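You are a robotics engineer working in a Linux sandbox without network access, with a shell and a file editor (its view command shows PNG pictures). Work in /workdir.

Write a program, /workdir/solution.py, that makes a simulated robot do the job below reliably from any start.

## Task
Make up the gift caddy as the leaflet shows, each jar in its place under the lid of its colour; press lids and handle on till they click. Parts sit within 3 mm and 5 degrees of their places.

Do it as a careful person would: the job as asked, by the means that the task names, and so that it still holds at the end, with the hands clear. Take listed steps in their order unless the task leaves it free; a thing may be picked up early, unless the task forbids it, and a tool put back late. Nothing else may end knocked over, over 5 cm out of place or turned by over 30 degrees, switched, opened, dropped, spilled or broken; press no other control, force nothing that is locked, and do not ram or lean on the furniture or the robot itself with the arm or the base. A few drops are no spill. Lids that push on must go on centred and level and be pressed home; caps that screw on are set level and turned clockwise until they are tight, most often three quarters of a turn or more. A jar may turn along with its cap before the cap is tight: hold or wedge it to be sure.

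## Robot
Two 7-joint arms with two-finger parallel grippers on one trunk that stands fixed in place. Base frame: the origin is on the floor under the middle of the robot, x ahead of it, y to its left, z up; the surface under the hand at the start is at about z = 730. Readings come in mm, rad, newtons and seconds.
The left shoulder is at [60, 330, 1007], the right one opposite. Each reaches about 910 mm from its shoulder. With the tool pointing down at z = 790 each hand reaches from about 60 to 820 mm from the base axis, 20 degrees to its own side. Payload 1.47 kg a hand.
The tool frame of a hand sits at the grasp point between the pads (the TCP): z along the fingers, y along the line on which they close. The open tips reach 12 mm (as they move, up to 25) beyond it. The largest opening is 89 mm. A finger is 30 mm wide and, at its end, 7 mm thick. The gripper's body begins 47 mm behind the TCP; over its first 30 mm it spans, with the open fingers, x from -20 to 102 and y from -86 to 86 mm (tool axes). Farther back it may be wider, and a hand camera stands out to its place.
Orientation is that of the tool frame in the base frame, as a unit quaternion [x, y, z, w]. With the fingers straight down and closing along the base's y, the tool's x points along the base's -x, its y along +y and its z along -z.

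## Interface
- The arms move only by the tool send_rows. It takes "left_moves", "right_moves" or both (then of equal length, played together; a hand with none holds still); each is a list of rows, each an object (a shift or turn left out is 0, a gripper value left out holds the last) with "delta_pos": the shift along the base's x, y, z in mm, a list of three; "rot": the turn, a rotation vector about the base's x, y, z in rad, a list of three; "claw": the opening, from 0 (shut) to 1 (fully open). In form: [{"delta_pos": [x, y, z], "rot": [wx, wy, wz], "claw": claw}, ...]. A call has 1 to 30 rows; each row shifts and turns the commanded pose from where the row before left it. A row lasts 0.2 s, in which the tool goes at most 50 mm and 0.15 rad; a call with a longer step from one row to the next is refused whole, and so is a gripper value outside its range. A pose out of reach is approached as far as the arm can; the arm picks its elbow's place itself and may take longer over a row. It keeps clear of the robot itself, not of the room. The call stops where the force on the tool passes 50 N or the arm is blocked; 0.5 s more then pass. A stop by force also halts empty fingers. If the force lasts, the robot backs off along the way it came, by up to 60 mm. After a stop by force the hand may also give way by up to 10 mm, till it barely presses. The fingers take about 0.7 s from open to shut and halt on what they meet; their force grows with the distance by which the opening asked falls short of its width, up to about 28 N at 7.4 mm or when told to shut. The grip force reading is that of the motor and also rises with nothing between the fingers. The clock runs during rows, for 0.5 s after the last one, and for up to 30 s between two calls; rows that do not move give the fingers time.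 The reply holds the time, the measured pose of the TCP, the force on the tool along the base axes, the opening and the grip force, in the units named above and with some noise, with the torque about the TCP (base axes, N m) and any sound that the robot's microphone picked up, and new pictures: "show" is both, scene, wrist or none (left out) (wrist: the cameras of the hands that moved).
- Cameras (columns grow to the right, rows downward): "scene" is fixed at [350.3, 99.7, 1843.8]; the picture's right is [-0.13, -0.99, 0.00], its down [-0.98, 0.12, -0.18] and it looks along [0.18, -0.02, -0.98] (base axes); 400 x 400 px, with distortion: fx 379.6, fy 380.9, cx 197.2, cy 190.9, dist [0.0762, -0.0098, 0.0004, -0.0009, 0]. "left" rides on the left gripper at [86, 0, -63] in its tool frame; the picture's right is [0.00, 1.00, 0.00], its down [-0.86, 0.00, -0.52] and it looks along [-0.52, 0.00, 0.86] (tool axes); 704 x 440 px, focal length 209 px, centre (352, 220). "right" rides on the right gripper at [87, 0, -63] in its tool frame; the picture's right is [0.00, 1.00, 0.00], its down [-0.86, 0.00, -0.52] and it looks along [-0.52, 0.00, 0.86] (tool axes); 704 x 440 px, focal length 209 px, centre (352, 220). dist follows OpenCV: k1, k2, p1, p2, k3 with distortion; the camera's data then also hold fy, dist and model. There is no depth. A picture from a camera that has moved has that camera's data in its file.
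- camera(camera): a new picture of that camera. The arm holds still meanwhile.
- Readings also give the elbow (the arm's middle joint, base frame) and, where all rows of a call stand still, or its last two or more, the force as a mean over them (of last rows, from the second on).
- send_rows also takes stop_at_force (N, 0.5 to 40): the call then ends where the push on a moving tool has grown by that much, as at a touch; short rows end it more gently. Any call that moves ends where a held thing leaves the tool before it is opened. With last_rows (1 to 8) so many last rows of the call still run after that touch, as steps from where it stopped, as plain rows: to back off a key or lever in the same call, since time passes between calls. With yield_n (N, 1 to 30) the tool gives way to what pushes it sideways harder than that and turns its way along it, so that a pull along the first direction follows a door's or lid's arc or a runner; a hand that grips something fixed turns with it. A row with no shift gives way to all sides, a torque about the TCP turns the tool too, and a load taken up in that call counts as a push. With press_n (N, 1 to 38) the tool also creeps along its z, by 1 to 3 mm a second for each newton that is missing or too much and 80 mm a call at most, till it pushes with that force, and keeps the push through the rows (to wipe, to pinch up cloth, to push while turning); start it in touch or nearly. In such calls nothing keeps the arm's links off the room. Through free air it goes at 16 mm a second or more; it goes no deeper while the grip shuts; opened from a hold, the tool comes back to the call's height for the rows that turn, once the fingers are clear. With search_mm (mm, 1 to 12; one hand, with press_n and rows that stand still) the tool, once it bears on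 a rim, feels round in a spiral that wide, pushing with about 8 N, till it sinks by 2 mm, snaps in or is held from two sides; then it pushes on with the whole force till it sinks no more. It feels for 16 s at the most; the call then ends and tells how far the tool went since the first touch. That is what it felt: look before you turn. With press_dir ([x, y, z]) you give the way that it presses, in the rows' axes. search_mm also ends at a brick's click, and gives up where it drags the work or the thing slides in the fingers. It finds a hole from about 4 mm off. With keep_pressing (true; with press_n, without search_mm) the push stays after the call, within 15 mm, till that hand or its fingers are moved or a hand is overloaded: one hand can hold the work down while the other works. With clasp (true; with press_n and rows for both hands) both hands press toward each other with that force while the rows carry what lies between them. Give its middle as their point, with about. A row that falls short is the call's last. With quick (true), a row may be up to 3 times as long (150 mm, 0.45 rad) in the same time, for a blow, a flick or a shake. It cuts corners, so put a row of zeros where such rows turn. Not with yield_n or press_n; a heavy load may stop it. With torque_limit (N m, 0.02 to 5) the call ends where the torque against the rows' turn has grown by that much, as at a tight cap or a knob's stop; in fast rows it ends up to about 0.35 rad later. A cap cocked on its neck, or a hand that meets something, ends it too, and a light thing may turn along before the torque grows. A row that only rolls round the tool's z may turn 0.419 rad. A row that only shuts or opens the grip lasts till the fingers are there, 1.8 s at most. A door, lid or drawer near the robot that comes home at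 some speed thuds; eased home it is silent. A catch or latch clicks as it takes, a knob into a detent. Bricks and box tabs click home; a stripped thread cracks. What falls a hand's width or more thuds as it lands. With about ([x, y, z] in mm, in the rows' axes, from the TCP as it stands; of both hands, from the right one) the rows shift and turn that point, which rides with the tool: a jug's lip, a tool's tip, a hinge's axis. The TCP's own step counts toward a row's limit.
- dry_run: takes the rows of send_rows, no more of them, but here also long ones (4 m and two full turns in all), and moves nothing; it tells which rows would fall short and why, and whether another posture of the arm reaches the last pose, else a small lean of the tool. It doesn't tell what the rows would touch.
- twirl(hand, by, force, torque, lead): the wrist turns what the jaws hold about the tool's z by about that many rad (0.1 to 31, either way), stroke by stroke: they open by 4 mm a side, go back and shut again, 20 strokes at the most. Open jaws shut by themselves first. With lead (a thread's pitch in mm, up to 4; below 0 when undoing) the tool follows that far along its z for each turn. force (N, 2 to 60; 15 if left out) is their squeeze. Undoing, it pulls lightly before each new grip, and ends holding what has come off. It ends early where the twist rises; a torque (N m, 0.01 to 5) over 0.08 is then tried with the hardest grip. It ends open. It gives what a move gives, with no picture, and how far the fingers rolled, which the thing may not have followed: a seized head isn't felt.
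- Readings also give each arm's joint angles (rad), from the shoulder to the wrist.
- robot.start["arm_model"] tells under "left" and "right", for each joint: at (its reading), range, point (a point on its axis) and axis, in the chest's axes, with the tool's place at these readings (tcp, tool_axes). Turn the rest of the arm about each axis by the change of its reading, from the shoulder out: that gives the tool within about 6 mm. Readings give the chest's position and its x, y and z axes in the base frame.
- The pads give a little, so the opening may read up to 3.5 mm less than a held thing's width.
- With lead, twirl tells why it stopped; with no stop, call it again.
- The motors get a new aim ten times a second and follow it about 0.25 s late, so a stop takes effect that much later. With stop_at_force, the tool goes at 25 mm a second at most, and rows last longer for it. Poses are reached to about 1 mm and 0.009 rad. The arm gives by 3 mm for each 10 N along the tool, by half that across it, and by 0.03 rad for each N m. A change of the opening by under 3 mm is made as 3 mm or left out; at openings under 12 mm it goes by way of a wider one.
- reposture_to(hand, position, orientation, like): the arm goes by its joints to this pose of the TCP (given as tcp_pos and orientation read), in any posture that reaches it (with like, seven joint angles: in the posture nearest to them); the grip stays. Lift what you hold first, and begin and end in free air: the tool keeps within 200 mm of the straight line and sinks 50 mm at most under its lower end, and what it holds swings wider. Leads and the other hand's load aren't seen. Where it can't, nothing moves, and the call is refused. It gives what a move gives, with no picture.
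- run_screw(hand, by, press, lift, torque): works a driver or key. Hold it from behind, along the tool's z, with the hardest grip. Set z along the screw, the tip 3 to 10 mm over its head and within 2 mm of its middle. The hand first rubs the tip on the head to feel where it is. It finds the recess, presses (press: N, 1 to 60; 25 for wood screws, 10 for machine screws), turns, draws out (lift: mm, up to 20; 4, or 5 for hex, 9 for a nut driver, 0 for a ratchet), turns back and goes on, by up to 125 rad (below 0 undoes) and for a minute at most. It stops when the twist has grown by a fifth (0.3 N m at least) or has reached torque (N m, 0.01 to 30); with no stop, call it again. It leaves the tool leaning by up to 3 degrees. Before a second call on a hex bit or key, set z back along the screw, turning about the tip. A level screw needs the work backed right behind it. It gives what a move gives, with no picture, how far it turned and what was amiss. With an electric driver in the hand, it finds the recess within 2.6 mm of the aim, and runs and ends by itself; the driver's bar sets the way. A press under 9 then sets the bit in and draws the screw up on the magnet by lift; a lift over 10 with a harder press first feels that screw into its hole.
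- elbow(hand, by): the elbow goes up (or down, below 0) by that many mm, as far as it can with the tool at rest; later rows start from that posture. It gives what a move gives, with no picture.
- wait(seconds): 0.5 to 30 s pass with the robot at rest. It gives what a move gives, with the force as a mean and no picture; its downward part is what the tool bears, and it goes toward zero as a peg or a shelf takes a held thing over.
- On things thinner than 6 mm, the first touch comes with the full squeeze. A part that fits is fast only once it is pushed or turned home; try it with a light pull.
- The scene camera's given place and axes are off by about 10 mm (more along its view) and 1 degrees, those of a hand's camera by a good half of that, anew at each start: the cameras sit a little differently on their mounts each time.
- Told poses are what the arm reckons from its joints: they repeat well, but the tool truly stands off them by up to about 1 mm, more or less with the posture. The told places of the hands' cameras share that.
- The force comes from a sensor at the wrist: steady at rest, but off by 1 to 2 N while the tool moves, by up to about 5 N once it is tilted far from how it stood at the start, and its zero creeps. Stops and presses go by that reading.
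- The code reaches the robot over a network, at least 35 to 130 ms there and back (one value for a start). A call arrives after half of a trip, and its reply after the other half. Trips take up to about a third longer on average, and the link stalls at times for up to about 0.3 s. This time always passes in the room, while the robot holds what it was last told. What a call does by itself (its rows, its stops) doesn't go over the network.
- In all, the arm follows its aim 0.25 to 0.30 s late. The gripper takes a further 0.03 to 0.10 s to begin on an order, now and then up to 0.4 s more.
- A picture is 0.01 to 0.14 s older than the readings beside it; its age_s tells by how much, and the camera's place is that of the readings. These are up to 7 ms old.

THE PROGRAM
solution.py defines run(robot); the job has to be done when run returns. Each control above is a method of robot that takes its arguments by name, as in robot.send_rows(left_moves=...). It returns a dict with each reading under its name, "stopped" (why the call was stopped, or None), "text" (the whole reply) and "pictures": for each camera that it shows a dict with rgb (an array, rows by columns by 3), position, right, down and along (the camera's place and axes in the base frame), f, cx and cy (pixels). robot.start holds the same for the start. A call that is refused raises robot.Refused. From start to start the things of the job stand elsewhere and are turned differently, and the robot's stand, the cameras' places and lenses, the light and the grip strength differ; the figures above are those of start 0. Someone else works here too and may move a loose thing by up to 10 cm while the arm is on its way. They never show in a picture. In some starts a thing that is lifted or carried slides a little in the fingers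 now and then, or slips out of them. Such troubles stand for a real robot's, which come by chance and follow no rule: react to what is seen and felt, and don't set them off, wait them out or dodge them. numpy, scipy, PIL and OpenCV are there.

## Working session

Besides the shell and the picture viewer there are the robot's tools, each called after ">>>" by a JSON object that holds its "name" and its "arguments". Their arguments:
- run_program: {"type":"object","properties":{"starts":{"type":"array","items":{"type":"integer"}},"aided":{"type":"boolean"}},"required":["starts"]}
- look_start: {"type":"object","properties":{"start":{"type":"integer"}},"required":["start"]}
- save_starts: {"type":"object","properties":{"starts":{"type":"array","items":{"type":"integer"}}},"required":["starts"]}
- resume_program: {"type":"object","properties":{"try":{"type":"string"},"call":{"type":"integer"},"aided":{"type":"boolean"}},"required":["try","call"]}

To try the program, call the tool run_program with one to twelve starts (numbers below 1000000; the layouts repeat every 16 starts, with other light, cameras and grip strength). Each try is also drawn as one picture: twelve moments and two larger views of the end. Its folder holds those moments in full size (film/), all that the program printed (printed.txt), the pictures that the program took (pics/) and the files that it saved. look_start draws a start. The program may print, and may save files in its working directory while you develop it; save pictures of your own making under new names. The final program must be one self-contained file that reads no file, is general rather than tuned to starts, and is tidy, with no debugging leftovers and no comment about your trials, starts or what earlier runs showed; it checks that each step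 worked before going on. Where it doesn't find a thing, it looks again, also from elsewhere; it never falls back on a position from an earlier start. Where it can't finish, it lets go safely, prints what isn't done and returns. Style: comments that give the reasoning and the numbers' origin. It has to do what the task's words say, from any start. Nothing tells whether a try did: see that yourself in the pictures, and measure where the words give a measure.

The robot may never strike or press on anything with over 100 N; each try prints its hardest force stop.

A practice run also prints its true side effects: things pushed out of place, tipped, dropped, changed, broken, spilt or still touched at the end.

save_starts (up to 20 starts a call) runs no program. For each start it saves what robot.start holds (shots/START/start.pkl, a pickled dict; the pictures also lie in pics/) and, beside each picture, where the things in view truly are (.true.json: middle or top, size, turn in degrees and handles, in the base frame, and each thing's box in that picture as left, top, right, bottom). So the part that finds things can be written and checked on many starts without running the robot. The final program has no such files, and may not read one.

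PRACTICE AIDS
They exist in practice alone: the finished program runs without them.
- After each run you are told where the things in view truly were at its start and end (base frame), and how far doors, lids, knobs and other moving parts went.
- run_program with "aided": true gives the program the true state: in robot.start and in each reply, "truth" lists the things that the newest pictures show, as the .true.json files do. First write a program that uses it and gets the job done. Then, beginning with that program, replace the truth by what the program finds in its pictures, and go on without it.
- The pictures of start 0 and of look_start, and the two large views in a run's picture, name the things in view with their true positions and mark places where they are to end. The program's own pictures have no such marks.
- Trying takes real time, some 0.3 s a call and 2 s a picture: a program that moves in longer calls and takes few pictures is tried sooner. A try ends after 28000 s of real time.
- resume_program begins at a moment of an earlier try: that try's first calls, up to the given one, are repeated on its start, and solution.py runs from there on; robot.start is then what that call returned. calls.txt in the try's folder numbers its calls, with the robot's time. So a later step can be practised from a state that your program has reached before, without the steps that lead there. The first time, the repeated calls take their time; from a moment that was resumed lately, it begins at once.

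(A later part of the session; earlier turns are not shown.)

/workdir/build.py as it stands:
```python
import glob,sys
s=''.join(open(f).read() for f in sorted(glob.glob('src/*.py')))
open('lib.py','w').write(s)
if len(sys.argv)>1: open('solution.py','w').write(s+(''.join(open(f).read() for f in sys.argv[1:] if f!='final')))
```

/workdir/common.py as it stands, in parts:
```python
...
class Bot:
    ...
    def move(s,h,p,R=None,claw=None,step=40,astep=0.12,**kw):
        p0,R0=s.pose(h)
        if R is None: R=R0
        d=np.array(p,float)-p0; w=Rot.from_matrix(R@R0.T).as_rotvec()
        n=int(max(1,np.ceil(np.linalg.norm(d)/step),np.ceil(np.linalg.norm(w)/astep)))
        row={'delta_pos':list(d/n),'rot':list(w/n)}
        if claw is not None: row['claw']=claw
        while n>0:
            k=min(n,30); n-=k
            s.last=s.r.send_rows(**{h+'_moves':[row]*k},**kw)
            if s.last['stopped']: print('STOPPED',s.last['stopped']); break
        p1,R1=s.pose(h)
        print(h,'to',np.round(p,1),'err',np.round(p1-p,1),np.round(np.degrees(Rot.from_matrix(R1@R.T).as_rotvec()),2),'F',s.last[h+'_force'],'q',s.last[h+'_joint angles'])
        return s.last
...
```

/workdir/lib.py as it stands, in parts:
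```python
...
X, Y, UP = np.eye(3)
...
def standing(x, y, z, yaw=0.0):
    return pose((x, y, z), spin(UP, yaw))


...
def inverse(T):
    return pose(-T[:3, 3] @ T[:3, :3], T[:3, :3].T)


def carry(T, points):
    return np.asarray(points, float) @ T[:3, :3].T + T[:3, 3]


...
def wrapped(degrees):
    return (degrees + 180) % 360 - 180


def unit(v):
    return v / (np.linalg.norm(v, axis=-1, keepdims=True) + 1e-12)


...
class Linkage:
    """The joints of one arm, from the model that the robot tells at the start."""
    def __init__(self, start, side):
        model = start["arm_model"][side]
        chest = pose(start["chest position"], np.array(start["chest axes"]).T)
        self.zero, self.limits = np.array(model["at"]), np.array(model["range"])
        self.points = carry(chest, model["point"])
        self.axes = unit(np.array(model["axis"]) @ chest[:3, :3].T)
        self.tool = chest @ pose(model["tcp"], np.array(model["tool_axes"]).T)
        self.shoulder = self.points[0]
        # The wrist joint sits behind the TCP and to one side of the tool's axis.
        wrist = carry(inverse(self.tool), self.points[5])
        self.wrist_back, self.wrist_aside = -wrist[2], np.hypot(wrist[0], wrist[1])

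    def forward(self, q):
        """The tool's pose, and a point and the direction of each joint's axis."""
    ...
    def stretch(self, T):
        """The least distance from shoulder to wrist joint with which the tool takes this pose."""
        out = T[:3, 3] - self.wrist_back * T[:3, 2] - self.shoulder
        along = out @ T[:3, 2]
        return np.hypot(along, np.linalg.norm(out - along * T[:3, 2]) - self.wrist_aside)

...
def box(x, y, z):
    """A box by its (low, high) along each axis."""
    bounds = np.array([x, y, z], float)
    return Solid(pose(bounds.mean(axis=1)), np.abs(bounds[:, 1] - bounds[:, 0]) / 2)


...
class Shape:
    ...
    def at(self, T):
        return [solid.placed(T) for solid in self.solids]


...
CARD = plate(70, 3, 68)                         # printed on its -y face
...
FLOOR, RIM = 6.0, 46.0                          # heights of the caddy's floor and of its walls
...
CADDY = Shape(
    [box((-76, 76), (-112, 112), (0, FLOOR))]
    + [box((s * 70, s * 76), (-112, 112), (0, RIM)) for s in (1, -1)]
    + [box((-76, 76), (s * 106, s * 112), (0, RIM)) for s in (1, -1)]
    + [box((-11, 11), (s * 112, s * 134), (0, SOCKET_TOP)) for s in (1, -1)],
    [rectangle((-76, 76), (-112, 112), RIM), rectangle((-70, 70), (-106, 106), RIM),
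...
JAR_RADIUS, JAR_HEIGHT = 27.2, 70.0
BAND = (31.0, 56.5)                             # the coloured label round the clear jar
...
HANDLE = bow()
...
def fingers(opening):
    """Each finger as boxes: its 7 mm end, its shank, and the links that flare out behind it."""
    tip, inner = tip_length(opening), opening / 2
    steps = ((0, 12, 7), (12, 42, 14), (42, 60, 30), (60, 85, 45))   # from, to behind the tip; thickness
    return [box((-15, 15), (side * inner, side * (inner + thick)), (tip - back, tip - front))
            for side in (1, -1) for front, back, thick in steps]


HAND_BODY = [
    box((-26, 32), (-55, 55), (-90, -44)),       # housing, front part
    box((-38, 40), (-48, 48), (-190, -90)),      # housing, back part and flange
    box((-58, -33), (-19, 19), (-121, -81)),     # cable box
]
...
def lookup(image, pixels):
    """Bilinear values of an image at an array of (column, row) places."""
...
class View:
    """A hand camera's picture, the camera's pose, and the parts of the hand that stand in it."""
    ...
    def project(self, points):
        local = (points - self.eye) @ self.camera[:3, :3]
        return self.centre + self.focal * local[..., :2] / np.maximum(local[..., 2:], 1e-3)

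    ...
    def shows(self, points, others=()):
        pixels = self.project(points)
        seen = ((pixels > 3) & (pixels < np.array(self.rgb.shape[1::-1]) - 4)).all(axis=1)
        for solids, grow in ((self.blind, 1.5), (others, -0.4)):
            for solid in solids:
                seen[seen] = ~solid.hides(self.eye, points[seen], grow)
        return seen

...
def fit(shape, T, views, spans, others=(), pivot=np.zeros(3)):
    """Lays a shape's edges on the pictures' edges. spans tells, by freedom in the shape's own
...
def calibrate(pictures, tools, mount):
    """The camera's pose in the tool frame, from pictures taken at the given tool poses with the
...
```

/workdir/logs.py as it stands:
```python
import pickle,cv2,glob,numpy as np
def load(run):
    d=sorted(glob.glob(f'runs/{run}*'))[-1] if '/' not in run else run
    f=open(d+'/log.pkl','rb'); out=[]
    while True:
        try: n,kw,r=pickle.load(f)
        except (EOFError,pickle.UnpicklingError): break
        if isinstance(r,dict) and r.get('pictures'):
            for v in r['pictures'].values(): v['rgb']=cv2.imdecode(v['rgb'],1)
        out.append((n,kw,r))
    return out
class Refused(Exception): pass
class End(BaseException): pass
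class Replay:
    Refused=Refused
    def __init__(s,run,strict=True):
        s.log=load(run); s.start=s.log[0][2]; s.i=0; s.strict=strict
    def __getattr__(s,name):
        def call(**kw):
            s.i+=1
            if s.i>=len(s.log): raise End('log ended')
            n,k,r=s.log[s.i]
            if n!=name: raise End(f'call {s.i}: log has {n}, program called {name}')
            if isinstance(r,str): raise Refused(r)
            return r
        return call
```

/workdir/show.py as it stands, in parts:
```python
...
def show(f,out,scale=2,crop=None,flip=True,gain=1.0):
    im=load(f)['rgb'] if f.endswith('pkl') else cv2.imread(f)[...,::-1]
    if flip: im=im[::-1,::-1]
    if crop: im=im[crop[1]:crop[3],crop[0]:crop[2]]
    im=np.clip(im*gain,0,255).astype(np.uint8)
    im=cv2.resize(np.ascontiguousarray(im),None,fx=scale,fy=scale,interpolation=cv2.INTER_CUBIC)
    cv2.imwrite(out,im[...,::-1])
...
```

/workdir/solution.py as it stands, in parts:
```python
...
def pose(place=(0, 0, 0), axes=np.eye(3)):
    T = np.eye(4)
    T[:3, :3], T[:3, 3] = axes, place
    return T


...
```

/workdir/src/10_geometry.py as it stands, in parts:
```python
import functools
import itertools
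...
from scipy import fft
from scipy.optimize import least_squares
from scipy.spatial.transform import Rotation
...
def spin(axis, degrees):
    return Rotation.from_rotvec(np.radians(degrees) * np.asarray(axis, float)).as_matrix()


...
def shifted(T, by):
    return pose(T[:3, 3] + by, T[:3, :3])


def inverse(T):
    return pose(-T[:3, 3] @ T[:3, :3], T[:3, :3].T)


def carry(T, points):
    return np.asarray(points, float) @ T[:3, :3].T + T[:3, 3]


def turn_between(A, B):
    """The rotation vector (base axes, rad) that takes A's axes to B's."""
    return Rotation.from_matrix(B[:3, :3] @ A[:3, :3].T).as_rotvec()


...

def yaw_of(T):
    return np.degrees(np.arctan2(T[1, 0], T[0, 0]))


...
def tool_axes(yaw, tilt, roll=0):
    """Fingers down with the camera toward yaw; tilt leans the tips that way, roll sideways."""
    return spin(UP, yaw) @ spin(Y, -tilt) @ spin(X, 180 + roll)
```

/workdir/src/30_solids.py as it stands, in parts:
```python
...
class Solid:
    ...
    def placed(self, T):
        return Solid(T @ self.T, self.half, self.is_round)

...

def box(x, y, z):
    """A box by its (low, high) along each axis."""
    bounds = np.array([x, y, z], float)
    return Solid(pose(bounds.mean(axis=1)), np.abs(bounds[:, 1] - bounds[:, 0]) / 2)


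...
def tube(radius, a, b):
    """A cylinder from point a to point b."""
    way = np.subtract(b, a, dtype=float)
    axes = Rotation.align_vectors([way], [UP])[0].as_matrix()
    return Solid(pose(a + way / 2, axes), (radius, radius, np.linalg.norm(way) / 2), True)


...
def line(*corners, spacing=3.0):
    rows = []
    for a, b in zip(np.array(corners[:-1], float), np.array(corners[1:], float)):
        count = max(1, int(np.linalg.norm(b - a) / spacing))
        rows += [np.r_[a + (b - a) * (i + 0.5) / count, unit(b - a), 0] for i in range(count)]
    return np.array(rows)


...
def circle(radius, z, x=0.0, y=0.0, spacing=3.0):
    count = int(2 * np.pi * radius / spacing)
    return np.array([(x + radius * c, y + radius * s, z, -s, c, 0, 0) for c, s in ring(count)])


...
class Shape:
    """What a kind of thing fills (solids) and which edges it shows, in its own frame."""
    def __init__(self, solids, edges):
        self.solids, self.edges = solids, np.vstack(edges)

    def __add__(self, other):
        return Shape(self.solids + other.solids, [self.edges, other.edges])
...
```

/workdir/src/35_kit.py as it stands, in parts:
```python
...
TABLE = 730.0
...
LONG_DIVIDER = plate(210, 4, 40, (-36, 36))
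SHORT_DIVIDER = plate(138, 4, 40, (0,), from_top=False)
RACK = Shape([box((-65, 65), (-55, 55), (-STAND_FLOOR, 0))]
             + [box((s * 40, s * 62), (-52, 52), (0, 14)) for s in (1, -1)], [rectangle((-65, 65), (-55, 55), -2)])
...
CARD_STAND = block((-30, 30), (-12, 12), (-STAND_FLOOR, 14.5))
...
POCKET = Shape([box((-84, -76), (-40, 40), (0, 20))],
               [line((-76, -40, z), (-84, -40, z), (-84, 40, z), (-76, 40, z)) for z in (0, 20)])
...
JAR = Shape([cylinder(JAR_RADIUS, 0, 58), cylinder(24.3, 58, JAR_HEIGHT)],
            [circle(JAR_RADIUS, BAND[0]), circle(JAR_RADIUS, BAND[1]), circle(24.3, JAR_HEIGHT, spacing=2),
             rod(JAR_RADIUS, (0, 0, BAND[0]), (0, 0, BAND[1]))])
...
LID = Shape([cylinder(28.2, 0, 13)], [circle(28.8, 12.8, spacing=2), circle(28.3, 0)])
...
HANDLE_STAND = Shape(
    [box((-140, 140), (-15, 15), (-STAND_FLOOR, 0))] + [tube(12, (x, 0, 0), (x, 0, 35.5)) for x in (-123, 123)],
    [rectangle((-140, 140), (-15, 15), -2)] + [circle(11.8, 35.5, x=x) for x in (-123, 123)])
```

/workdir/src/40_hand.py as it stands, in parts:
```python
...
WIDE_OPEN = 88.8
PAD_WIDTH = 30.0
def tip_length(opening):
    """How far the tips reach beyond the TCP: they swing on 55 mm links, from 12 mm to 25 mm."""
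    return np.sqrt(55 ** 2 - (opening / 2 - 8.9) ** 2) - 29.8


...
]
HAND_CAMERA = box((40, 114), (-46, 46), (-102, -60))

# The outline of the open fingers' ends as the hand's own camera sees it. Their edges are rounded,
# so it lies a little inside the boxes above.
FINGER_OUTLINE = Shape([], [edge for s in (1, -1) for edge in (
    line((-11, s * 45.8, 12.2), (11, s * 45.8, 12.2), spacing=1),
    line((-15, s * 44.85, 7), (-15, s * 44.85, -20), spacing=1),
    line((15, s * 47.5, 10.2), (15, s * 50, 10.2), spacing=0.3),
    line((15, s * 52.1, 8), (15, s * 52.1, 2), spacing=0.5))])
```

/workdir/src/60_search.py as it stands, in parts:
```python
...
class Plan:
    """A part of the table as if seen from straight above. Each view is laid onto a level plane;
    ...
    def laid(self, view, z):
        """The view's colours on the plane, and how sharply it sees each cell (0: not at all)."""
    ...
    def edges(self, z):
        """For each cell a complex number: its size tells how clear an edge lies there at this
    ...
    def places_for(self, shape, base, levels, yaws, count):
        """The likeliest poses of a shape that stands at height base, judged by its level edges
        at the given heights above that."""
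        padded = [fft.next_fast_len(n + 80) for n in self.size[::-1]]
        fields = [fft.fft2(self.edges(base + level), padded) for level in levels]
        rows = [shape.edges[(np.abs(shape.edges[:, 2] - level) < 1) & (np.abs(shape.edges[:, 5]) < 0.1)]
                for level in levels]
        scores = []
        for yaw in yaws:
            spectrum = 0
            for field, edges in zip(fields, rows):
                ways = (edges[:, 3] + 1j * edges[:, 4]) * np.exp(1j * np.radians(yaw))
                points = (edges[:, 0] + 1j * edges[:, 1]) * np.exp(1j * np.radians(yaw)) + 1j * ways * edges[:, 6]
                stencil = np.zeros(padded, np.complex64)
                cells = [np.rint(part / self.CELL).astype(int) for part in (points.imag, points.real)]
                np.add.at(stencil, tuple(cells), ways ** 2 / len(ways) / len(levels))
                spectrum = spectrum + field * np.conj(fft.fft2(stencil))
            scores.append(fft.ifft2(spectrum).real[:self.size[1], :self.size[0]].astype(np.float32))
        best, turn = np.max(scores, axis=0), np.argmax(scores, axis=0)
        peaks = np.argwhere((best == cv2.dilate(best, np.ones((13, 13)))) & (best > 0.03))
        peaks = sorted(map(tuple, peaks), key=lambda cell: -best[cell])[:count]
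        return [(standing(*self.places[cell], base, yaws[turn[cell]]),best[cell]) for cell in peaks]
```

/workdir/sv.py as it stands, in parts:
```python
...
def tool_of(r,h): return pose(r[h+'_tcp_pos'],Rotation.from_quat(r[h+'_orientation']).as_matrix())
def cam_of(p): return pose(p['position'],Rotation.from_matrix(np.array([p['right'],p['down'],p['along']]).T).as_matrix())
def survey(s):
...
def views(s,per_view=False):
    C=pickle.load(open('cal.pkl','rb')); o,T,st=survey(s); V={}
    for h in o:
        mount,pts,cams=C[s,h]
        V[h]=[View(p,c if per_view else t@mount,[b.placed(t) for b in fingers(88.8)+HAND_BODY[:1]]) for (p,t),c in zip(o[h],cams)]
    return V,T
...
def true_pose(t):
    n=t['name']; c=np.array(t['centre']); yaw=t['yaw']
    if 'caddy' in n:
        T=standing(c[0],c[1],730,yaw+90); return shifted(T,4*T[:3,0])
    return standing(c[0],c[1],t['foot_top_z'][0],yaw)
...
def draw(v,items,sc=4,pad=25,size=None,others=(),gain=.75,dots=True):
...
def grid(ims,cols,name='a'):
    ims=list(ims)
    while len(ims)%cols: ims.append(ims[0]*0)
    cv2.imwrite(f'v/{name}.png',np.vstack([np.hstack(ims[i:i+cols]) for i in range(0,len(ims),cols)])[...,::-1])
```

View /workdir/v/a.png

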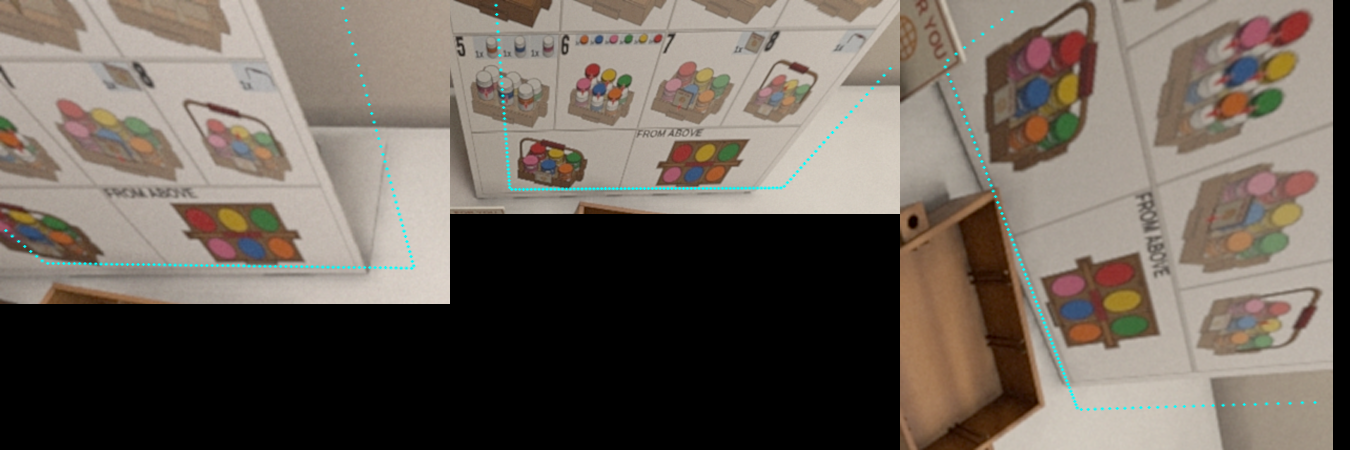

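```bash
cd /workdir && cat > t_tmp.py <<'E'
from sv import *
np.set_printoptions(precision=2,suppress=True,linewidth=170)
C=pickle.load(open('cal.pkl','rb'))
for s in (1,3,6,9):
    o,T,st=survey(s)
    for h in o:
        M=inverse(tool_of(st,h))@cam_of(st['pictures'][h]); P=[p for p,t in o[h]]; res=[]
        for tools in ([t for p,t in o[h]],[cam_of(p)@inverse(M) for p in P]):
            mount,pts=calibrate(P,tools,M); V=[View(p,t@mount,[b.placed(t) for b in fingers(88.8)+HAND_BODY[:1]]) for p,t in zip(P,tools)]
            G=true_pose(T['gift caddy']); F=[fit(CADDY,G,[v],dict(x=4,y=4,yaw=2)) for v in V]
            e=np.array([(f-G)[:2,3] for f,su in F if su>.5]); res.append((e.mean(0),e.std(0)))
        d=np.array([(cam_of(p)@inverse(M)-t)[:3,3] for p,t in o[h]])
        print(s,h,'tcp',*res[0],'cam',*res[1],'maxdiff',abs(d).max(0))
rng=np.random.default_rng(0)
for s in range(15):
    o,T,st=survey(s); p=np.vstack([C[s,h][1] for h in('left','right')]); p=p[p[:,2]>765]; best=None
    for k in range(300):
        a,b,c=p[rng.choice(len(p),3,False)]; n=unit(np.cross(b-a,c-a)); inl=abs((p-a)@n)<4
        if best is None or inl.sum()>best.sum(): best=inl
    q=p[best]; m=q.mean(0); n=np.linalg.svd(q-m)[2][2]; n*=np.sign(n[0])
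    print(s,len(p),best.sum(),'lean',np.degrees(np.arcsin(-n[2])).round(1),'yaw',np.degrees(np.arctan2(n[1],n[0])).round(1),'x0',(m[0]+(m[2]-730)*n[2]/n[0]).round(),np.percentile(q[:,1]-T['long divider']['centre'][1],(0,3,50,97,100)).round(),q[:,2].max().round())
E
python t_tmp.py
```

```text
1 left tcp [-0.21  0.3 ] [0.48 0.48] cam [-0.64  0.69] [0.46 0.28] maxdiff [0.65 0.62 0.43]
1 right tcp [-0.58  1.77] [0.91 0.86] cam [-2.    1.06] [0.59 0.4 ] maxdiff [1.73 0.85 0.62]
3 left tcp [ 0.21 -0.79] [0.44 0.32] cam [0.61 0.59] [0.28 0.45] maxdiff [0.62 2.06 0.42]
3 right tcp [-0.36 -1.91] [0.66 0.59] cam [-1.93 -0.84] [0.59 0.5 ] maxdiff [1.57 1.65 0.46]
6 left tcp [0.61 0.42] [0.46 0.23] cam [-0.3  -0.02] [0.52 0.38] maxdiff [0.82 1.1  0.26]
6 right tcp [0.18 0.41] [0.48 0.54] cam [1.42 0.37] [0.47 0.46] maxdiff [1.29 1.32 0.59]
9 left tcp [-0.2   0.24] [0.26 0.29] cam [ 0.03 -1.  ] [0.44 0.29] maxdiff [0.74 1.46 0.78]
9 right tcp [-1.48  0.65] [1.37 0.45] cam [-0.24  0.37] [0.7  0.71] maxdiff [1.79 1.81 0.98]
0 306 161 lean 30.0 yaw -2.4 x0 847.0 [-204. -175.   79.  179.  190.] 898.0
1 417 199 lean 30.3 yaw 1.3 x0 854.0 [-738. -102.  130.  229.  353.] 895.0
2 362 362 lean 84.7 yaw -2.9 x0 31.0 [-788. -372.   63.  244.  346.] 947.0
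3 463 463 lean 83.5 yaw -13.1 x0 220.0 [-794. -689.   25.  254.  321.] 945.0
4 251 108 lean 30.2 yaw 0.4 x0 870.0 [-736. -183. -119.  176.  187.] 877.0
5 401 240 lean 30.0 yaw -2.1 x0 863.0 [-114.  -64.  137.  236.  264.] 901.0
6 270 153 lean 30.2 yaw 0.2 x0 866.0 [-824. -721.   42.  137.  140.] 895.0
7 298 298 lean 84.0 yaw -13.2 x0 107.0 [-800. -670.   58.  252.  363.] 977.0
8 306 162 lean 29.4 yaw 0.2 x0 869.0 [-782. -660.   86.  171.  200.] 923.0
9 296 296 lean 78.4 yaw 0.0 x0 462.0 [-974. -860.   -0.  233.  361.] 921.0
10 394 246 lean 29.5 yaw -3.4 x0 822.0 [-230. -211.  -67.  144.  175.] 923.0
11 367 235 lean 29.8 yaw 0.6 x0 842.0 [-119. -109.  115.  221.  242.] 924.0
12 250 250 lean 83.5 yaw -8.0 x0 193.0 [-801. -705.   82.  263.  336.] 978.0
13 222 222 lean 83.3 yaw -2.5 x0 157.0 [-851. -772.   44.  298.  341.] 972.0
14 438 257 lean 30.1 yaw 0.4 x0 864.0 [-792. -657.  117.  211.  231.] 909.0
```

```bash
cd /workdir && grep -n "def snap" -A14 runs/004_start0/solution.py | head -30; cat > t_tmp.py <<'E'
from sv import *
np.set_printoptions(precision=2,suppress=True,linewidth=170)
for f in sorted(glob.glob('runs/004*/snap*.pkl')):
    p=pickle.load(open(f,'rb')); t=pose(p['tcp'],Rotation.from_quat(p['quat']).as_matrix())
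    print(f[-14:],p['hand'],(inverse(t)@cam_of(p))[:3,3],t[:3,3])
o,T,st=survey(3)
for h in o:
    print(h,(inverse(tool_of(st,h))@cam_of(st['pictures'][h]))[:3,3])
    for p,t in o[h]: print((inverse(t)@cam_of(p))[:3,3])
E
python t_tmp.py | awk 'NR%3==0 || NR>32'
```

```text
26:    def snap(s,h,name):
27-        r=s.r.camera(camera=h)
28-        pic=dict(r['pictures'][h]); 
29-        if h!='scene':
30-            pic['tcp']=r.get(h+'_tcp_pos',s.last[h+'_tcp_pos']); pic['quat']=r.get(h+'_orientation',s.last[h+'_orientation'])
31-        pic['truth']=r.get('truth'); pic['hand']=h
32-        pickle.dump(pic,open(f'snap_{s.n:03d}_{name}.pkl','wb')); s.n+=1
33-        return r
34-    def look(s,h,name,target,dist,yaw=0,pitch=0,**kw):
35-        # put camera axis through target at distance dist; pitch>0 tilts tool forward
36-        R=rz(yaw)@ry(-pitch)@DOWN
37-        cam=np.array(target,float)-dist*R@np.array([-0.5165,0,0.8563])
38-        p=cam-R@np.array([86,0,-63.])
39-        s.move(h,p,R,**kw)
40-        return s.snap(h,name)
ap_002_l90.pkl left [ 86.49   0.22 -64.08] [ 500.2  250.5 1020. ]
nap_005_c0.pkl left [ 86.29   0.65 -63.81] [687.4  88.9 839.4]
nap_008_c3.pkl left [ 86.4    1.41 -64.38] [612.6  87.7 795.7]
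_011_rack0.pkl left [ 86.19  -0.33 -63.98] [550.1  81.8 842.3]
_014_card0.pkl left [ 85.8   -0.13 -63.78] [781.5 322.6 847.2]
p_017_jar1.pkl left [ 86.1    0.54 -63.6 ] [534.9 293.4 844. ]
nap_020_ov.pkl right [ 87.24   0.55 -63.74] [ 699.8 -199.7  980.9]
nap_023_h2.pkl right [ 86.31   0.73 -64.14] [ 661.9 -298.1  929.4]
nap_026_c6.pkl right [ 86.97   0.22 -64.95] [665.4  -0.3 837.4]
29_claw0.5.pkl right [ 87.28   1.08 -64.7 ] [ 449.9 -249.3 1000.6]
left [ 86.1   0.4 -63.7]
[ 86.24  -0.16 -63.7 ]
[ 86.61  -1.42 -63.16]
[ 86.15  -0.33 -63.86]
[ 86.04   0.11 -63.76]
[ 86.91   0.11 -64.06]
[ 86.25  -0.31 -63.66]
[ 86.1   -0.86 -63.86]
right [ 86.93   0.6  -64.13]
[ 86.38  -0.46 -64.51]
[ 86.93  -0.62 -64.26]
[ 86.55  -0.43 -64.42]
[ 86.74  -0.92 -64.35]
[ 85.76  -0.08 -64.45]
[ 86.66  -1.2  -63.58]
[ 85.67  -0.66 -64.83]
```

```bash
cd /workdir && cat >> src/35_kit.py <<'E'

# The leaflet's board stands in its frame's x-z plane and leans back with it.
LEAFLET = Shape([box((-213, 213), (-3, 8), (0, 480))], [line((-210, 0, 300), (-210, 0, 4), (210, 0, 4), (210, 0, 300))])
E
cat > src/62_reading.py <<'E'


# ---------------------------------------------------------------- reading the pictures

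# Hue of each colour in degrees (red 0, green 120), with the table taken as white.
HUES = dict(red=1, orange=23, yellow=50, green=124, blue=-140, pink=-28)


def white_of(view):
    """The colour of the table in this view; most of it is bare."""
    spots = np.array(list(itertools.product(range(330, 850, 20), range(-450, 450, 20), [TABLE])))
    return np.median(lookup(view.smooth, view.project(spots[view.shows(spots)])), axis=0)


def tint(colours):
    """Colours as complex numbers: the angle is the hue, the size the saturation."""
    return colours @ np.exp(2j * np.pi / 3 * np.arange(3)) / (colours.max(axis=-1) + 1e-6)


def tint_at(points, views, solids):
    """The prevailing tint of those points that the views show."""
    tints = np.concatenate([tint(lookup(view.smooth, view.project(points)) / white_of(view))[view.shows(points, solids)]
                            for view in views])
    return np.median(tints.real) + 1j * np.median(tints.imag) if len(tints) else 0j


def hue_error(found, colour):
    return abs(wrapped(np.degrees(np.angle(found)) - HUES[colour]))


def pocket_sign(T, views):
    """Above 0 if the caddy at T has its pocket on its -x side, where it breaks the even look of
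    the wall's foot (by 30 % and more; shadows alone make 10 %). 0 if that side is not in view."""
    spots = carry(T, list(itertools.product((-79, -82.5, -85), (-80, -60, 60, 80, -25, -8, 8, 25), [20])))
    changes = []
    for view in views:
        if view.shows(spots, CADDY.at(T)).all():
            beside, pocket = lookup(view.smooth, view.project(spots)).reshape(3, 2, 4, 3).mean(axis=2).swapaxes(0, 1)
            changes.append(np.linalg.norm(pocket - beside) / np.linalg.norm(beside) - 0.2)
    return np.median(changes) if changes else 0.0


def print_sign(T, views):
    """Above 0 if the card at T has its print on its -y face, whose brightness then varies by
    over 10 %. 0 if that face is not in view."""
    spots = carry(T, list(itertools.product(range(-28, 29, 2), [-2], range(22, 62, 2))))
    greys = [lookup(view.smooth, view.project(spots)).sum(axis=1) for view in views
             if unit(T[:3, 3] - view.eye) @ T[:3, 1] > 0.25 and view.shows(spots).all()]
    return np.median([grey.std() / grey.mean() - 0.07 for grey in greys]) if greys else 0.0


def either_way(T, sign, views):
    """T, or T turned half round, whichever the sign speaks for."""
    return max(T, T @ standing(0, 0, 0, 180), key=lambda turned: sign(turned, views))


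def find_leaflet(points, views, near):
    """The leaflet's pose: the steep plane that holds most of the room's points around `near`."""
    points = points[(points[:, 2] > TABLE + 35) & (np.linalg.norm(points[:, :2] - near[:2], axis=1) < 380)]
    a, b, c = points[np.random.default_rng(0).integers(len(points), size=(3, 400))]
    normals = unit(np.cross(b - a, c - a))
    close = np.abs(normals @ points.T - (normals * a).sum(axis=1, keepdims=True)) < 4
    steep = np.linalg.norm(normals[:, :2], axis=1) > 0.7
    points = points[close[np.argmax(close.sum(axis=1) * steep)]]
    middle = points.mean(axis=0)
    back = np.linalg.svd(points - middle, full_matrices=False)[2][2]
    back = back * np.sign(back[0])
    across = unit(np.cross(back, UP))
    rising = np.cross(across, back)
    foot = middle - rising * (middle[2] - TABLE) / rising[2]
    foot = foot + across * np.mean(np.percentile((points - foot) @ across, (2, 98)))
    return fit(LEAFLET, pose(foot, np.c_[across, back, rising]), views, dict(x=70))[0]


def find_wall(plan):
    """The wall, which stands just beyond the long straight edge of the table on the left."""
    along_x = plan.edges(TABLE).real.mean(axis=1) * (plan.places[:, 0, 1] > 400)
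    edge = plan.places[np.argmax(along_x), 0, 1] if along_x.max() > 0.25 else plan.places[-1, 0, 1]
    return box((-500, 1500), (edge + 18, edge + 300), (0, 2000))


class Clutter:
    """Whatever else lies on the table: the places where no view sees the bare top and no known
    thing stands. It serves as a solid of a finger's length in height."""

    T, reach, TOP = pose(), np.inf, TABLE + 45

    def __init__(self, plan, known):
        bare = np.zeros(plan.size[::-1], bool)
        for view in plan.views:
            colours, weight = plan.laid(view, TABLE)
            colours = colours / white_of(view)
            bare |= (weight > 0.05) & (np.abs(tint(colours)) < 0.15) & (colours.max(axis=2) > 0.4)
        spots = np.c_[plan.places[~bare], np.full((~bare).sum(), TABLE + 2)]
        # What a known thing hides from all views lies within about 15 mm of its foot.
        bare[~bare] = np.min([solid.distance(spots) for solid in known], axis=0) < 15
        bare = cv2.morphologyEx(bare.astype(np.uint8), cv2.MORPH_CLOSE, np.ones((3, 3)))
        self.corner, self.room = plan.corner, cv2.distanceTransform(bare, cv2.DIST_L2, 5) * plan.CELL

    def distance(self, points):
        return np.hypot(lookup(self.room, (points[:, :2] - self.corner) / Plan.CELL), np.maximum(points[:, 2] - self.TOP, 0))
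E
python - <<'E'
s=open('/workdir/src/60_search.py').read()
s=s.replace("[(standing(*self.places[cell], base, yaws[turn[cell]]),best[cell]) for cell in peaks]","[standing(*self.places[cell], base, yaws[turn[cell]]) for cell in peaks]")
open('/workdir/src/60_search.py','w').write(s)
E
python build.py; cat > t_tmp.py <<'E'
from sv import *
import time
np.set_printoptions(precision=2,suppress=True,linewidth=170)
C=pickle.load(open('cal.pkl','rb')); ims=[]; ims2=[]
for s in range(15):
    V,T=views(s); V=V['left']+V['right']; P=Plan(V,(280,-600),(1000,700)); ry=T['long divider']['centre'][1]
    cad=true_pose(T['gift caddy']); Lf=find_leaflet(np.vstack([C[s,h][1] for h in('left','right')]),V,cad[:3,3]); w=find_wall(P)
    print(s,Lf[:3,3]-[0,ry,0],Lf[:3,1],w.T[1,3]-w.half[1]-ry, [ (n[0],round(np.degrees(np.angle(c))),round(abs(c),2)) for n,t in T.items() if 'cracker' in n for c in [tint_at(carry(true_pose(t),circle(27.5,44)[:,:3]),V,JAR.at(true_pose(t)))]])
    ims.append(draw(V[6],[(LEAFLET,Lf)],size=280))
    if s in(2,4,7):
        known=CADDY.at(cad)+POCKET.at(cad)+RACK.at(standing(550,ry,734,-90))+HANDLE_STAND.at(standing(660,ry-370,734))+CARD_STAND.at(standing(810,ry+245,734,-90))+LEAFLET.at(Lf)+[w]
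        for n,t in T.items():
            sh=JAR if 'cracker' in n else LID if 'lid' in n else LONG_DIVIDER if 'long' in n else SHORT_DIVIDER if 'short' in n else None
            if sh: known+=sh.at(true_pose(t))
        t0=time.time(); K=Clutter(P,known); print(time.time()-t0)
        L=[P.laid(v,730) for v in V]; im=(sum(c*w[...,None]**3 for c,w in L)/(sum(w**3 for c,w in L)[...,None]+1e-9)).astype(np.uint8).copy()
        im[K.room==0]=im[K.room==0]//2+np.uint8([0,120,0]); ims2.append(im[::-1])
grid(ims,5); grid(ims2,3,'b')
E
python t_tmp.py
```

```text
0 [846.49  -6.16 730.  ] [ 0.87 -0.04 -0.5 ] 468.0 [('r', 1, np.float64(0.45)), ('y', 50, np.float64(0.57)), ('g', 127, np.float64(0.26)), ('p', -16, np.float64(0.31)), ('b', -140, np.float64(0.35)), ('o', 22, np.float64(0.48))]
1 [854.    92.28 730.  ] [ 0.86  0.01 -0.5 ] 466.0 [('r', 1, np.float64(0.42)), ('y', 51, np.float64(0.77)), ('g', 127, np.float64(0.25)), ('p', -20, np.float64(0.35)), ('b', -141, np.float64(0.4)), ('o', 21, np.float64(0.42))]
2 [860.11 -16.25 730.  ] [ 0.86 -0.03 -0.5 ] 466.0 [('r', 1, np.float64(0.44)), ('y', 46, np.float64(0.56)), ('g', 122, np.float64(0.28)), ('p', -20, np.float64(0.4)), ('b', -139, np.float64(0.3)), ('o', 23, np.float64(0.41))]
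0.4613659381866455
3 [833.28 -22.88 730.  ] [ 0.86 -0.06 -0.5 ] 466.0 [('r', 2, np.float64(0.46)), ('y', 45, np.float64(0.52)), ('g', 122, np.float64(0.23)), ('p', -17, np.float64(0.32)), ('b', -141, np.float64(0.4)), ('o', 22, np.float64(0.45))]
4 [870.37   0.08 730.  ] [ 0.87  0.   -0.5 ] 466.0 [('r', 1, np.float64(0.43)), ('y', 46, np.float64(0.5)), ('g', 128, np.float64(0.25)), ('p', -20, np.float64(0.37)), ('b', -141, np.float64(0.36)), ('o', 22, np.float64(0.42))]
0.4445607662200928
5 [861.88  91.44 730.  ] [ 0.87 -0.03 -0.5 ] 468.0 [('r', 2, np.float64(0.48)), ('y', 49, np.float64(0.77)), ('g', 124, np.float64(0.24)), ('p', -20, np.float64(0.3)), ('b', -138, np.float64(0.3)), ('o', 21, np.float64(0.49))]
6 [865.6 -48.1 730. ] [ 0.87 -0.01 -0.5 ] 468.0 [('r', 2, np.float64(0.45)), ('y', 48, np.float64(0.73)), ('g', 124, np.float64(0.31)), ('p', -19, np.float64(0.36)), ('b', -141, np.float64(0.36)), ('o', 22, np.float64(0.52))]
7 [860.84   4.86 730.  ] [ 0.87 -0.01 -0.49] 466.0 [('r', 3, np.float64(0.42)), ('y', 46, np.float64(0.46)), ('g', 127, np.float64(0.26)), ('p', -20, np.float64(0.38)), ('b', -139, np.float64(0.34)), ('o', 22, np.float64(0.5))]
0.43782973289489746
8 [869.08  19.08 730.  ] [ 0.87  0.   -0.49] 466.0 [('r', 1, np.float64(0.48)), ('y', 48, np.float64(0.63)), ('g', 127, np.float64(0.34)), ('p', -24, np.float64(0.34)), ('b', -141, np.float64(0.39)), ('o', 22, np.float64(0.43))]
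9 [855.68  55.36 730.  ] [ 0.87  0.05 -0.49] 466.0 [('r', 2, np.float64(0.44)), ('y', 50, np.float64(0.76)), ('g', 126, np.float64(0.29)), ('p', -23, np.float64(0.42)), ('b', -140, np.float64(0.34)), ('o', 23, np.float64(0.5))]
10 [823.2  -25.37 730.  ] [ 0.87 -0.05 -0.49] 468.0 [('r', 2, np.float64(0.46)), ('y', 49, np.float64(0.75)), ('g', 124, np.float64(0.3)), ('p', -23, np.float64(0.33)), ('b', -140, np.float64(0.46)), ('o', 22, np.float64(0.46))]
11 [842.11  62.96 730.  ] [ 0.87  0.01 -0.5 ] 466.0 [('r', 2, np.float64(0.4)), ('y', 48, np.float64(0.68)), ('g', 132, np.float64(0.28)), ('p', -24, np.float64(0.38)), ('b', -138, np.float64(0.36)), ('o', 23, np.float64(0.56))]
12 [871.01  15.84 730.  ] [ 0.87 -0.01 -0.49] 468.0 [('r', 1, np.float64(0.5)), ('y', 47, np.float64(0.6)), ('g', 124, np.float64(0.34)), ('p', -21, np.float64(0.33)), ('b', -140, np.float64(0.34)), ('o', 23, np.float64(0.55))]
13 [871.27   9.56 730.  ] [ 0.87 -0.   -0.49] 466.0 [('r', 1, np.float64(0.51)), ('y', 49, np.float64(0.68)), ('g', 128, np.float64(0.37)), ('p', -25, np.float64(0.39)), ('b', -141, np.float64(0.42)), ('o', 21, np.float64(0.4))]
14 [864.39  53.03 730.  ] [ 0.87  0.   -0.5 ] 466.0 [('r', 0, np.float64(0.37)), ('y', 48, np.float64(0.69)), ('g', 127, np.float64(0.27)), ('p', -21, np.float64(0.35)), ('b', -139, np.float64(0.36)), ('o', 20, np.float64(0.48))]
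```

View /workdir/v/a.png

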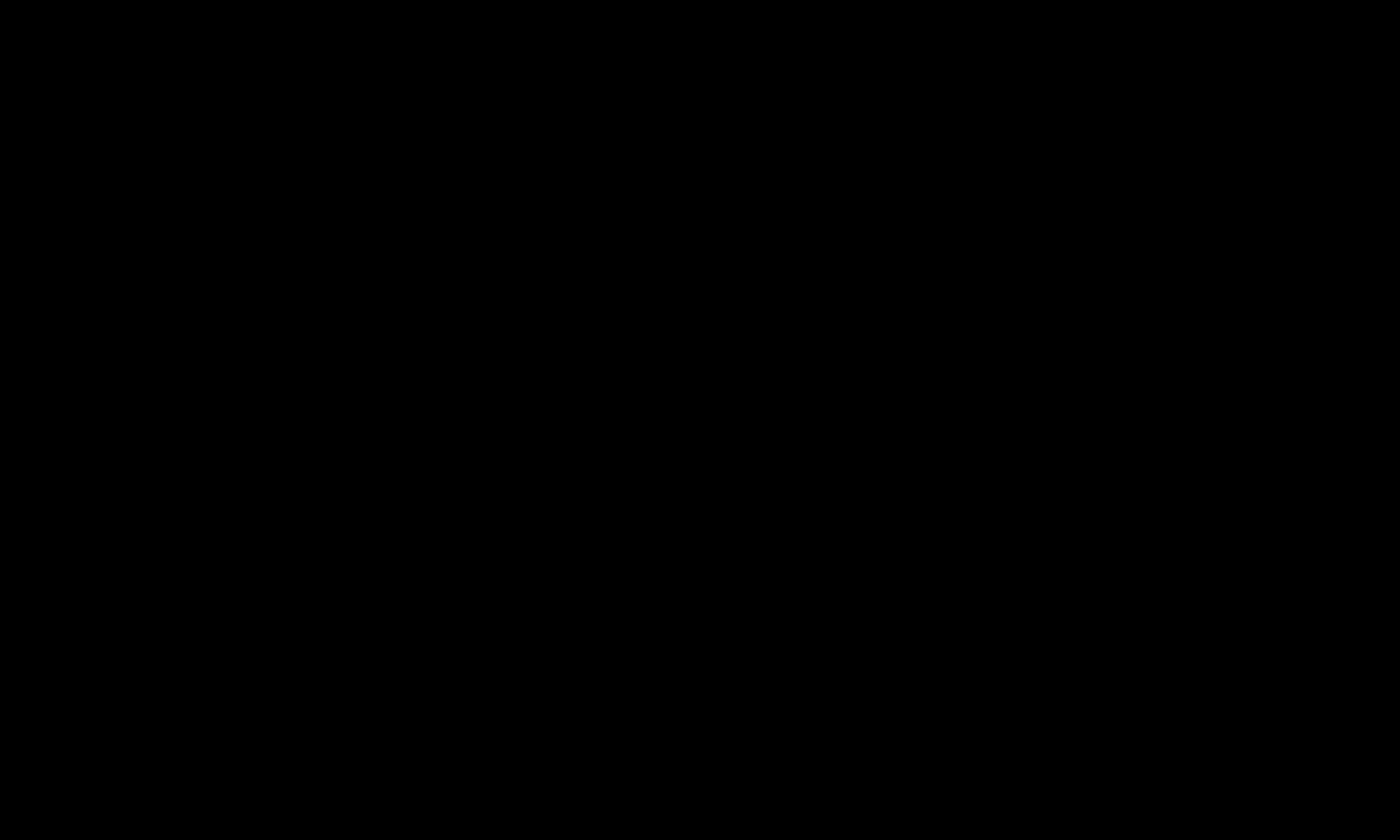

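View /workdir/v/b.png

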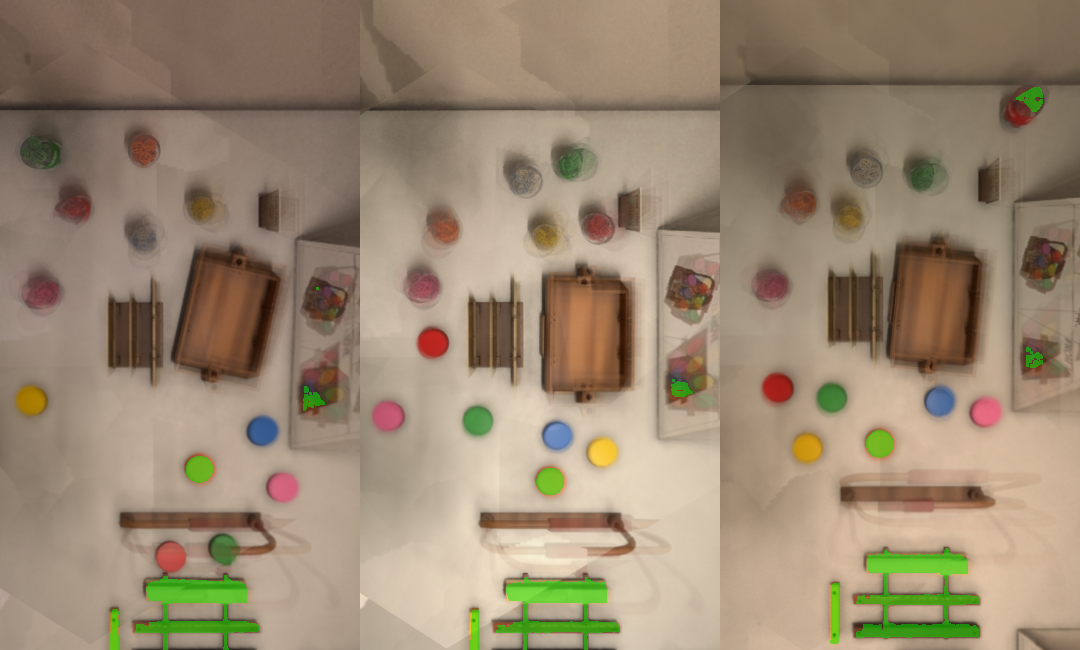

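```bash
cd /workdir && python - <<'E'
s=open('src/62_reading.py').read()
old=s[s.index("        spots = np.c_[plan.places[~bare]"):s.index("        bare = cv2.morphologyEx")]
s=s.replace(old,'''        spots = np.c_[plan.places[~bare], np.full((~bare).sum(), TABLE + 2)]
        hidden = ~np.any([view.shows(spots, known) for view in plan.views], axis=0)
        bare[~bare] = hidden | (np.min([solid.distance(spots) for solid in known], axis=0) < 8)
''').replace('''the places where no view sees the bare top and no known
    thing stands. It serves''','''the places where no view sees the bare top though no known
    thing hides it. It serves''')
open('src/62_reading.py','w').write(s)
s=open('src/40_hand.py').read()
s=s.replace('''HAND_CAMERA = box((40, 114), (-46, 46), (-102, -60))
''','''HAND_CAMERA = box((40, 114), (-46, 46), (-102, -60))
CAMERA_AT = np.array([86.0, 0, -64])


@functools.cache
def hand_skin(opening):
    """Rows of a point on the hand and the radius that it stands for: the finger ends are known
    closely, the rest only to some 4 mm."""
    parts = fingers(opening)
    fine, coarse = parts[:2] + parts[4:6], parts[2:4] + parts[6:] + HAND_BODY + [HAND_CAMERA]
    return np.vstack([np.c_[points, np.full(len(points), radius)]
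                      for solids, spacing, radius in ((fine, 8, 0), (coarse, 16, 4))
                      for points in (solid.skin(spacing) for solid in solids)])


def pinch(x, level, yaw, tilt, width):
    """The tool's pose, in a thing's frame, for taking it from above at x. The fingers' lowest
    corner is at the given level, and the more they lean, the nearer that corner they touch."""
    axes, slant = tool_axes(yaw, tilt), np.sin(np.radians(tilt))
    aside = min(7, 18 * slant)
    return pose((x, 0, level + (PAD_WIDTH / 2 - aside) * slant) - axes @ (-aside, 0, tip_length(width)), axes)
''')
open('src/40_hand.py','w').write(s)
s=open('src/30_solids.py').read()
s=s.replace('''def box(x, y, z):''','''def clearance(skin, solids, enough=30.0):
    """The least gap, up to `enough`, between solids and a body given as rows of point and radius."""
    points, radii = skin[:, :3], skin[:, 3]
    middle = points.mean(axis=0)
    extent = (np.linalg.norm(points - middle, axis=1) + radii).max() + enough
    near = [solid for solid in solids if np.linalg.norm(solid.T[:3, 3] - middle) < extent + solid.reach]
    return min([(solid.distance(points) - radii).min() for solid in near] + [enough])


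def box(x, y, z):''')
s=s.replace('''        self.solids, self.edges = solids, np.vstack(edges)
''','''        self.solids, self.edges = solids, np.vstack(edges)
        self.skin = np.c_[self.edges[::2, :3], np.abs(self.edges[::2, 6])]
''')
open('src/30_solids.py','w').write(s)
s=open('src/10_geometry.py').read()
s=s.replace('''    return np.asarray(points, float) @ T[:3, :3].T + T[:3, 3]
''','''    """Points moved by T; columns beyond the third ride along unchanged."""
    points = np.array(points, float)
    points[..., :3] = points[..., :3] @ T[:3, :3].T + T[:3, 3]
    return points
''').replace("import least_squares","import least_squares, linear_sum_assignment")
s=s.replace('''def inverse(T):''','''def raised(T, by):
    return shifted(T, by * UP)


def swung(axis, degrees, pivot):
    """A turn about an axis through the pivot."""
    R = spin(axis, degrees)
    return pose(pivot - R @ pivot, R)


def inverse(T):''').replace('''def yaw_of(T):''','''def steps_between(A, B, length):
    """How many steps lead from A to B if each goes at most that many mm, or 3 mrad for each mm."""
    return int(max(np.linalg.norm(B[:3, 3] - A[:3, 3]), np.linalg.norm(turn_between(A, B)) / 0.003) / length) + 1


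def yaw_of(T):''')
open('src/10_geometry.py','w').write(s)
E
cat > src/70_arm.py <<'E'


# ---------------------------------------------------------------- one arm

class Trouble(Exception):
    """A step did not work out."""


class Arm:
    """Moves one arm and keeps its latest readings. Every move starts from the measured pose, so
    what a stop or a sagging load did to the commanded pose never adds up."""

    FARTHEST, NEAREST = 635.0, 215.0     # shoulder to wrist, with some bend left in the elbow

    def __init__(self, robot, side):
        self.robot, self.side, self.sign = robot, side, 1 if side == "left" else -1
        self.linkage = Linkage(robot.start, side)
        self.rest = pose((350, self.sign * 320, 980), tool_axes(0, 10))
        self.load, self.sounds = None, []
        self.read(robot.start)
        told = robot.start["pictures"][side]
        axes = Rotation.from_matrix(np.c_[told["right"], told["down"], told["along"]]).as_matrix()
        self.mount = inverse(self.pose) @ pose(told["position"], axes)

    def read(self, reply):
        own = {key[len(self.side) + 1:]: value for key, value in reply.items() if key.startswith(self.side + "_")}
        self.pose = pose(own["tcp_pos"], Rotation.from_quat(own["orientation"]).as_matrix())
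        self.force, self.joints = np.array(own["force"]), np.array(own["joint angles"])
        self.opening, self.stopped = own["opening"], reply["stopped"]
        self.sounds.append(reply.get("heard") or "")

    def send(self, rows, **options):
        for first in range(0, len(rows), 30):
            reply = self.robot.send_rows(**{self.side + "_moves": rows[first:first + 30]}, **options)
            self.read(reply)
            if self.stopped:
                break
        return reply

    def move(self, *goals, step=35.0, guard=None):
        """Goes straight from pose to pose, `step` mm a row; with a guard (N) only until it feels
        that much. Tells whether it went the whole way."""
        rows = []
        for A, B in zip((self.pose, *goals), goals):
            count = steps_between(A, B, step)
            rows += [dict(delta_pos=list((B - A)[:3, 3] / count), rot=list(turn_between(A, B) / count))] * count
        self.send(rows, **({"stop_at_force": guard} if guard else {}))
        return not self.stopped

    def swing(self, goal, joints):
        """Goes by the joints, which also puts the elbow in its place."""
        try:
            self.read(self.robot.reposture_to(hand=self.side, position=list(goal[:3, 3]), like=list(joints),
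                                              orientation=list(Rotation.from_matrix(goal[:3, :3]).as_quat())))
        except self.robot.Refused as refusal:
            raise Trouble(f"the {self.side} arm can't get there ({refusal})")

    def grip(self, opening):
        if abs(opening - self.opening) > 1.5:
            self.send([dict(claw=min(1.0, opening / WIDE_OPEN))])

    def picture(self):
        # A picture is up to 0.14 s older than its readings, so the hand first comes to rest.
        return self.send([dict(delta_pos=[0, 0, 0])] * 2, show="wrist")["pictures"][self.side]

    def view(self, picture, tool, hidden_by=()):
        own = [solid.placed(tool) for solid in fingers(self.opening) + HAND_BODY[:1]]
        return View(picture, tool @ self.mount, own + list(hidden_by))

    def reaches(self, T):
        return self.NEAREST < self.linkage.stretch(T) < self.FARTHEST

    def bearing(self, place):
        """The direction (degrees) from the shoulder to a place."""
        out = place - self.linkage.shoulder
        return np.degrees(np.arctan2(out[1], out[0]))

    def links(self, joints):
        """The arm from shoulder to hand as rows of point and radius; the elbow's housing is thickest."""
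        T, points, _ = self.linkage.forward(joints)
        corners = [points[1], points[3], points[4], points[5], points[6], T[:3, 3] - 190 * T[:3, 2]]
        rows = [(*(a + share * (b - a)), 60) for a, b in zip(corners, corners[1:]) for share in np.linspace(0, 1, 6)]
        return np.array(rows + [(*points[3], 110)])

    def hand(self):
        return [solid.placed(self.pose) for solid in fingers(self.opening) + HAND_BODY + [HAND_CAMERA]]

    def solids(self):
        axis = self.links(self.joints)[:-1, :3].reshape(-1, 6, 3)
        return self.hand() + [tube(60, link[0], link[-1]) for link in axis if np.linalg.norm(link[-1] - link[0]) > 1]

    def skin(self):
        """The hand with what it holds, in the tool frame."""
        held = [carry(self.load.local, self.load.kind.shape.skin)] if self.load else []
        return np.vstack([hand_skin(round(self.opening))] + held)
E
cat > src/65_things.py <<'E'


# ---------------------------------------------------------------- kinds of things

@dataclasses.dataclass
class Kind:
    shape: Shape
    levels: tuple               # heights of the level edges by which it is searched for
    width: float                # between the pads
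    gaps: tuple = ()            # the opening to come with, and the one to let go with
    grasps: list = ()           # the tool's poses in its frame
    turns: list = (pose(),)     # the turns that leave it the same
    leans: list = (pose(),)     # how it may give way when it is gripped
    half: float = 0.0           # of a flat part: half its length

    @property
    def is_round(self):
        return len(self.turns) > 2


ANY_WAY = [standing(0, 0, 0, yaw) for yaw in range(-180, 180, 15)]
BOTH_WAYS = [pose(), standing(0, 0, 0, 180)]


def pinches(offsets, level, tilts, width, yaws=(0,)):
    return [pinch(x, level, yaw, tilt, width) for x in offsets for tilt in tilts for yaw in yaws]


# The fingers lean to reach far. On a jar they stay 2 mm above the caddy's rim, on a lid 2 mm above
# the table. A short divider is taken beside its middle, where the long one will cross it; the card
# near an end, so that the finger behind it finds room between two lids.
JARS = Kind(JAR, (JAR_HEIGHT, *BAND), 54, (78, 64), pinches([0], RIM - FLOOR + 2, (0, 8, 15, 22, 30, 38), 54), ANY_WAY)
LIDS = Kind(LID, (12.8,), 58, (80, 68), pinches([0], 2, (0, 8, 15, 22, 30), 58), ANY_WAY)
LONG = Kind(LONG_DIVIDER, (40,), 4, (28, 20), pinches((0, -12, 12), 20, (0, 12, 24), 4), BOTH_WAYS, half=105)
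SHORT = Kind(SHORT_DIVIDER, (40,), 4, (28, 20), pinches((-26, 26), 20, (0, 12, 24), 4), BOTH_WAYS, half=69)
CARDS = Kind(CARD, (68,), 3, (24, 13), pinches((-29, -22, 0, 22, 29), 56, (0,), 3, (0, 180)),
             leans=[swung(X, lean, 62 * UP) for lean in (0, -4, -8, -12, 4, 8, 12)], half=35)
HANDLES = Kind(HANDLE, (136.5,), 17, (50, 40), pinches((0, -20, 20), 118, (0, 15, 30, 40), 17), BOTH_WAYS, half=123)
CADDIES = Kind(CADDY, (RIM,), 6, (30, 30))


class Thing:
    """A part of the kit. It stands by itself, or rides with a parent: a hand, the caddy, a jar."""

    def __init__(self, name, kind, seat=None, colour=None):
        self.name, self.kind, self.seat, self.colour = name, kind, seat, colour
        self.parent, self.local = None, None

    @property
    def pose(self):
        return self.parent.pose @ self.local if self.parent else self.local

    def put(self, T, parent=None):
        self.parent, self.local = parent, inverse(parent.pose) @ T if parent else T

    def solids(self):
        return self.kind.shape.at(self.pose)
E
sed -i 's/^import functools/import dataclasses\nimport functools/' src/10_geometry.py
```

```text
(no output)
```

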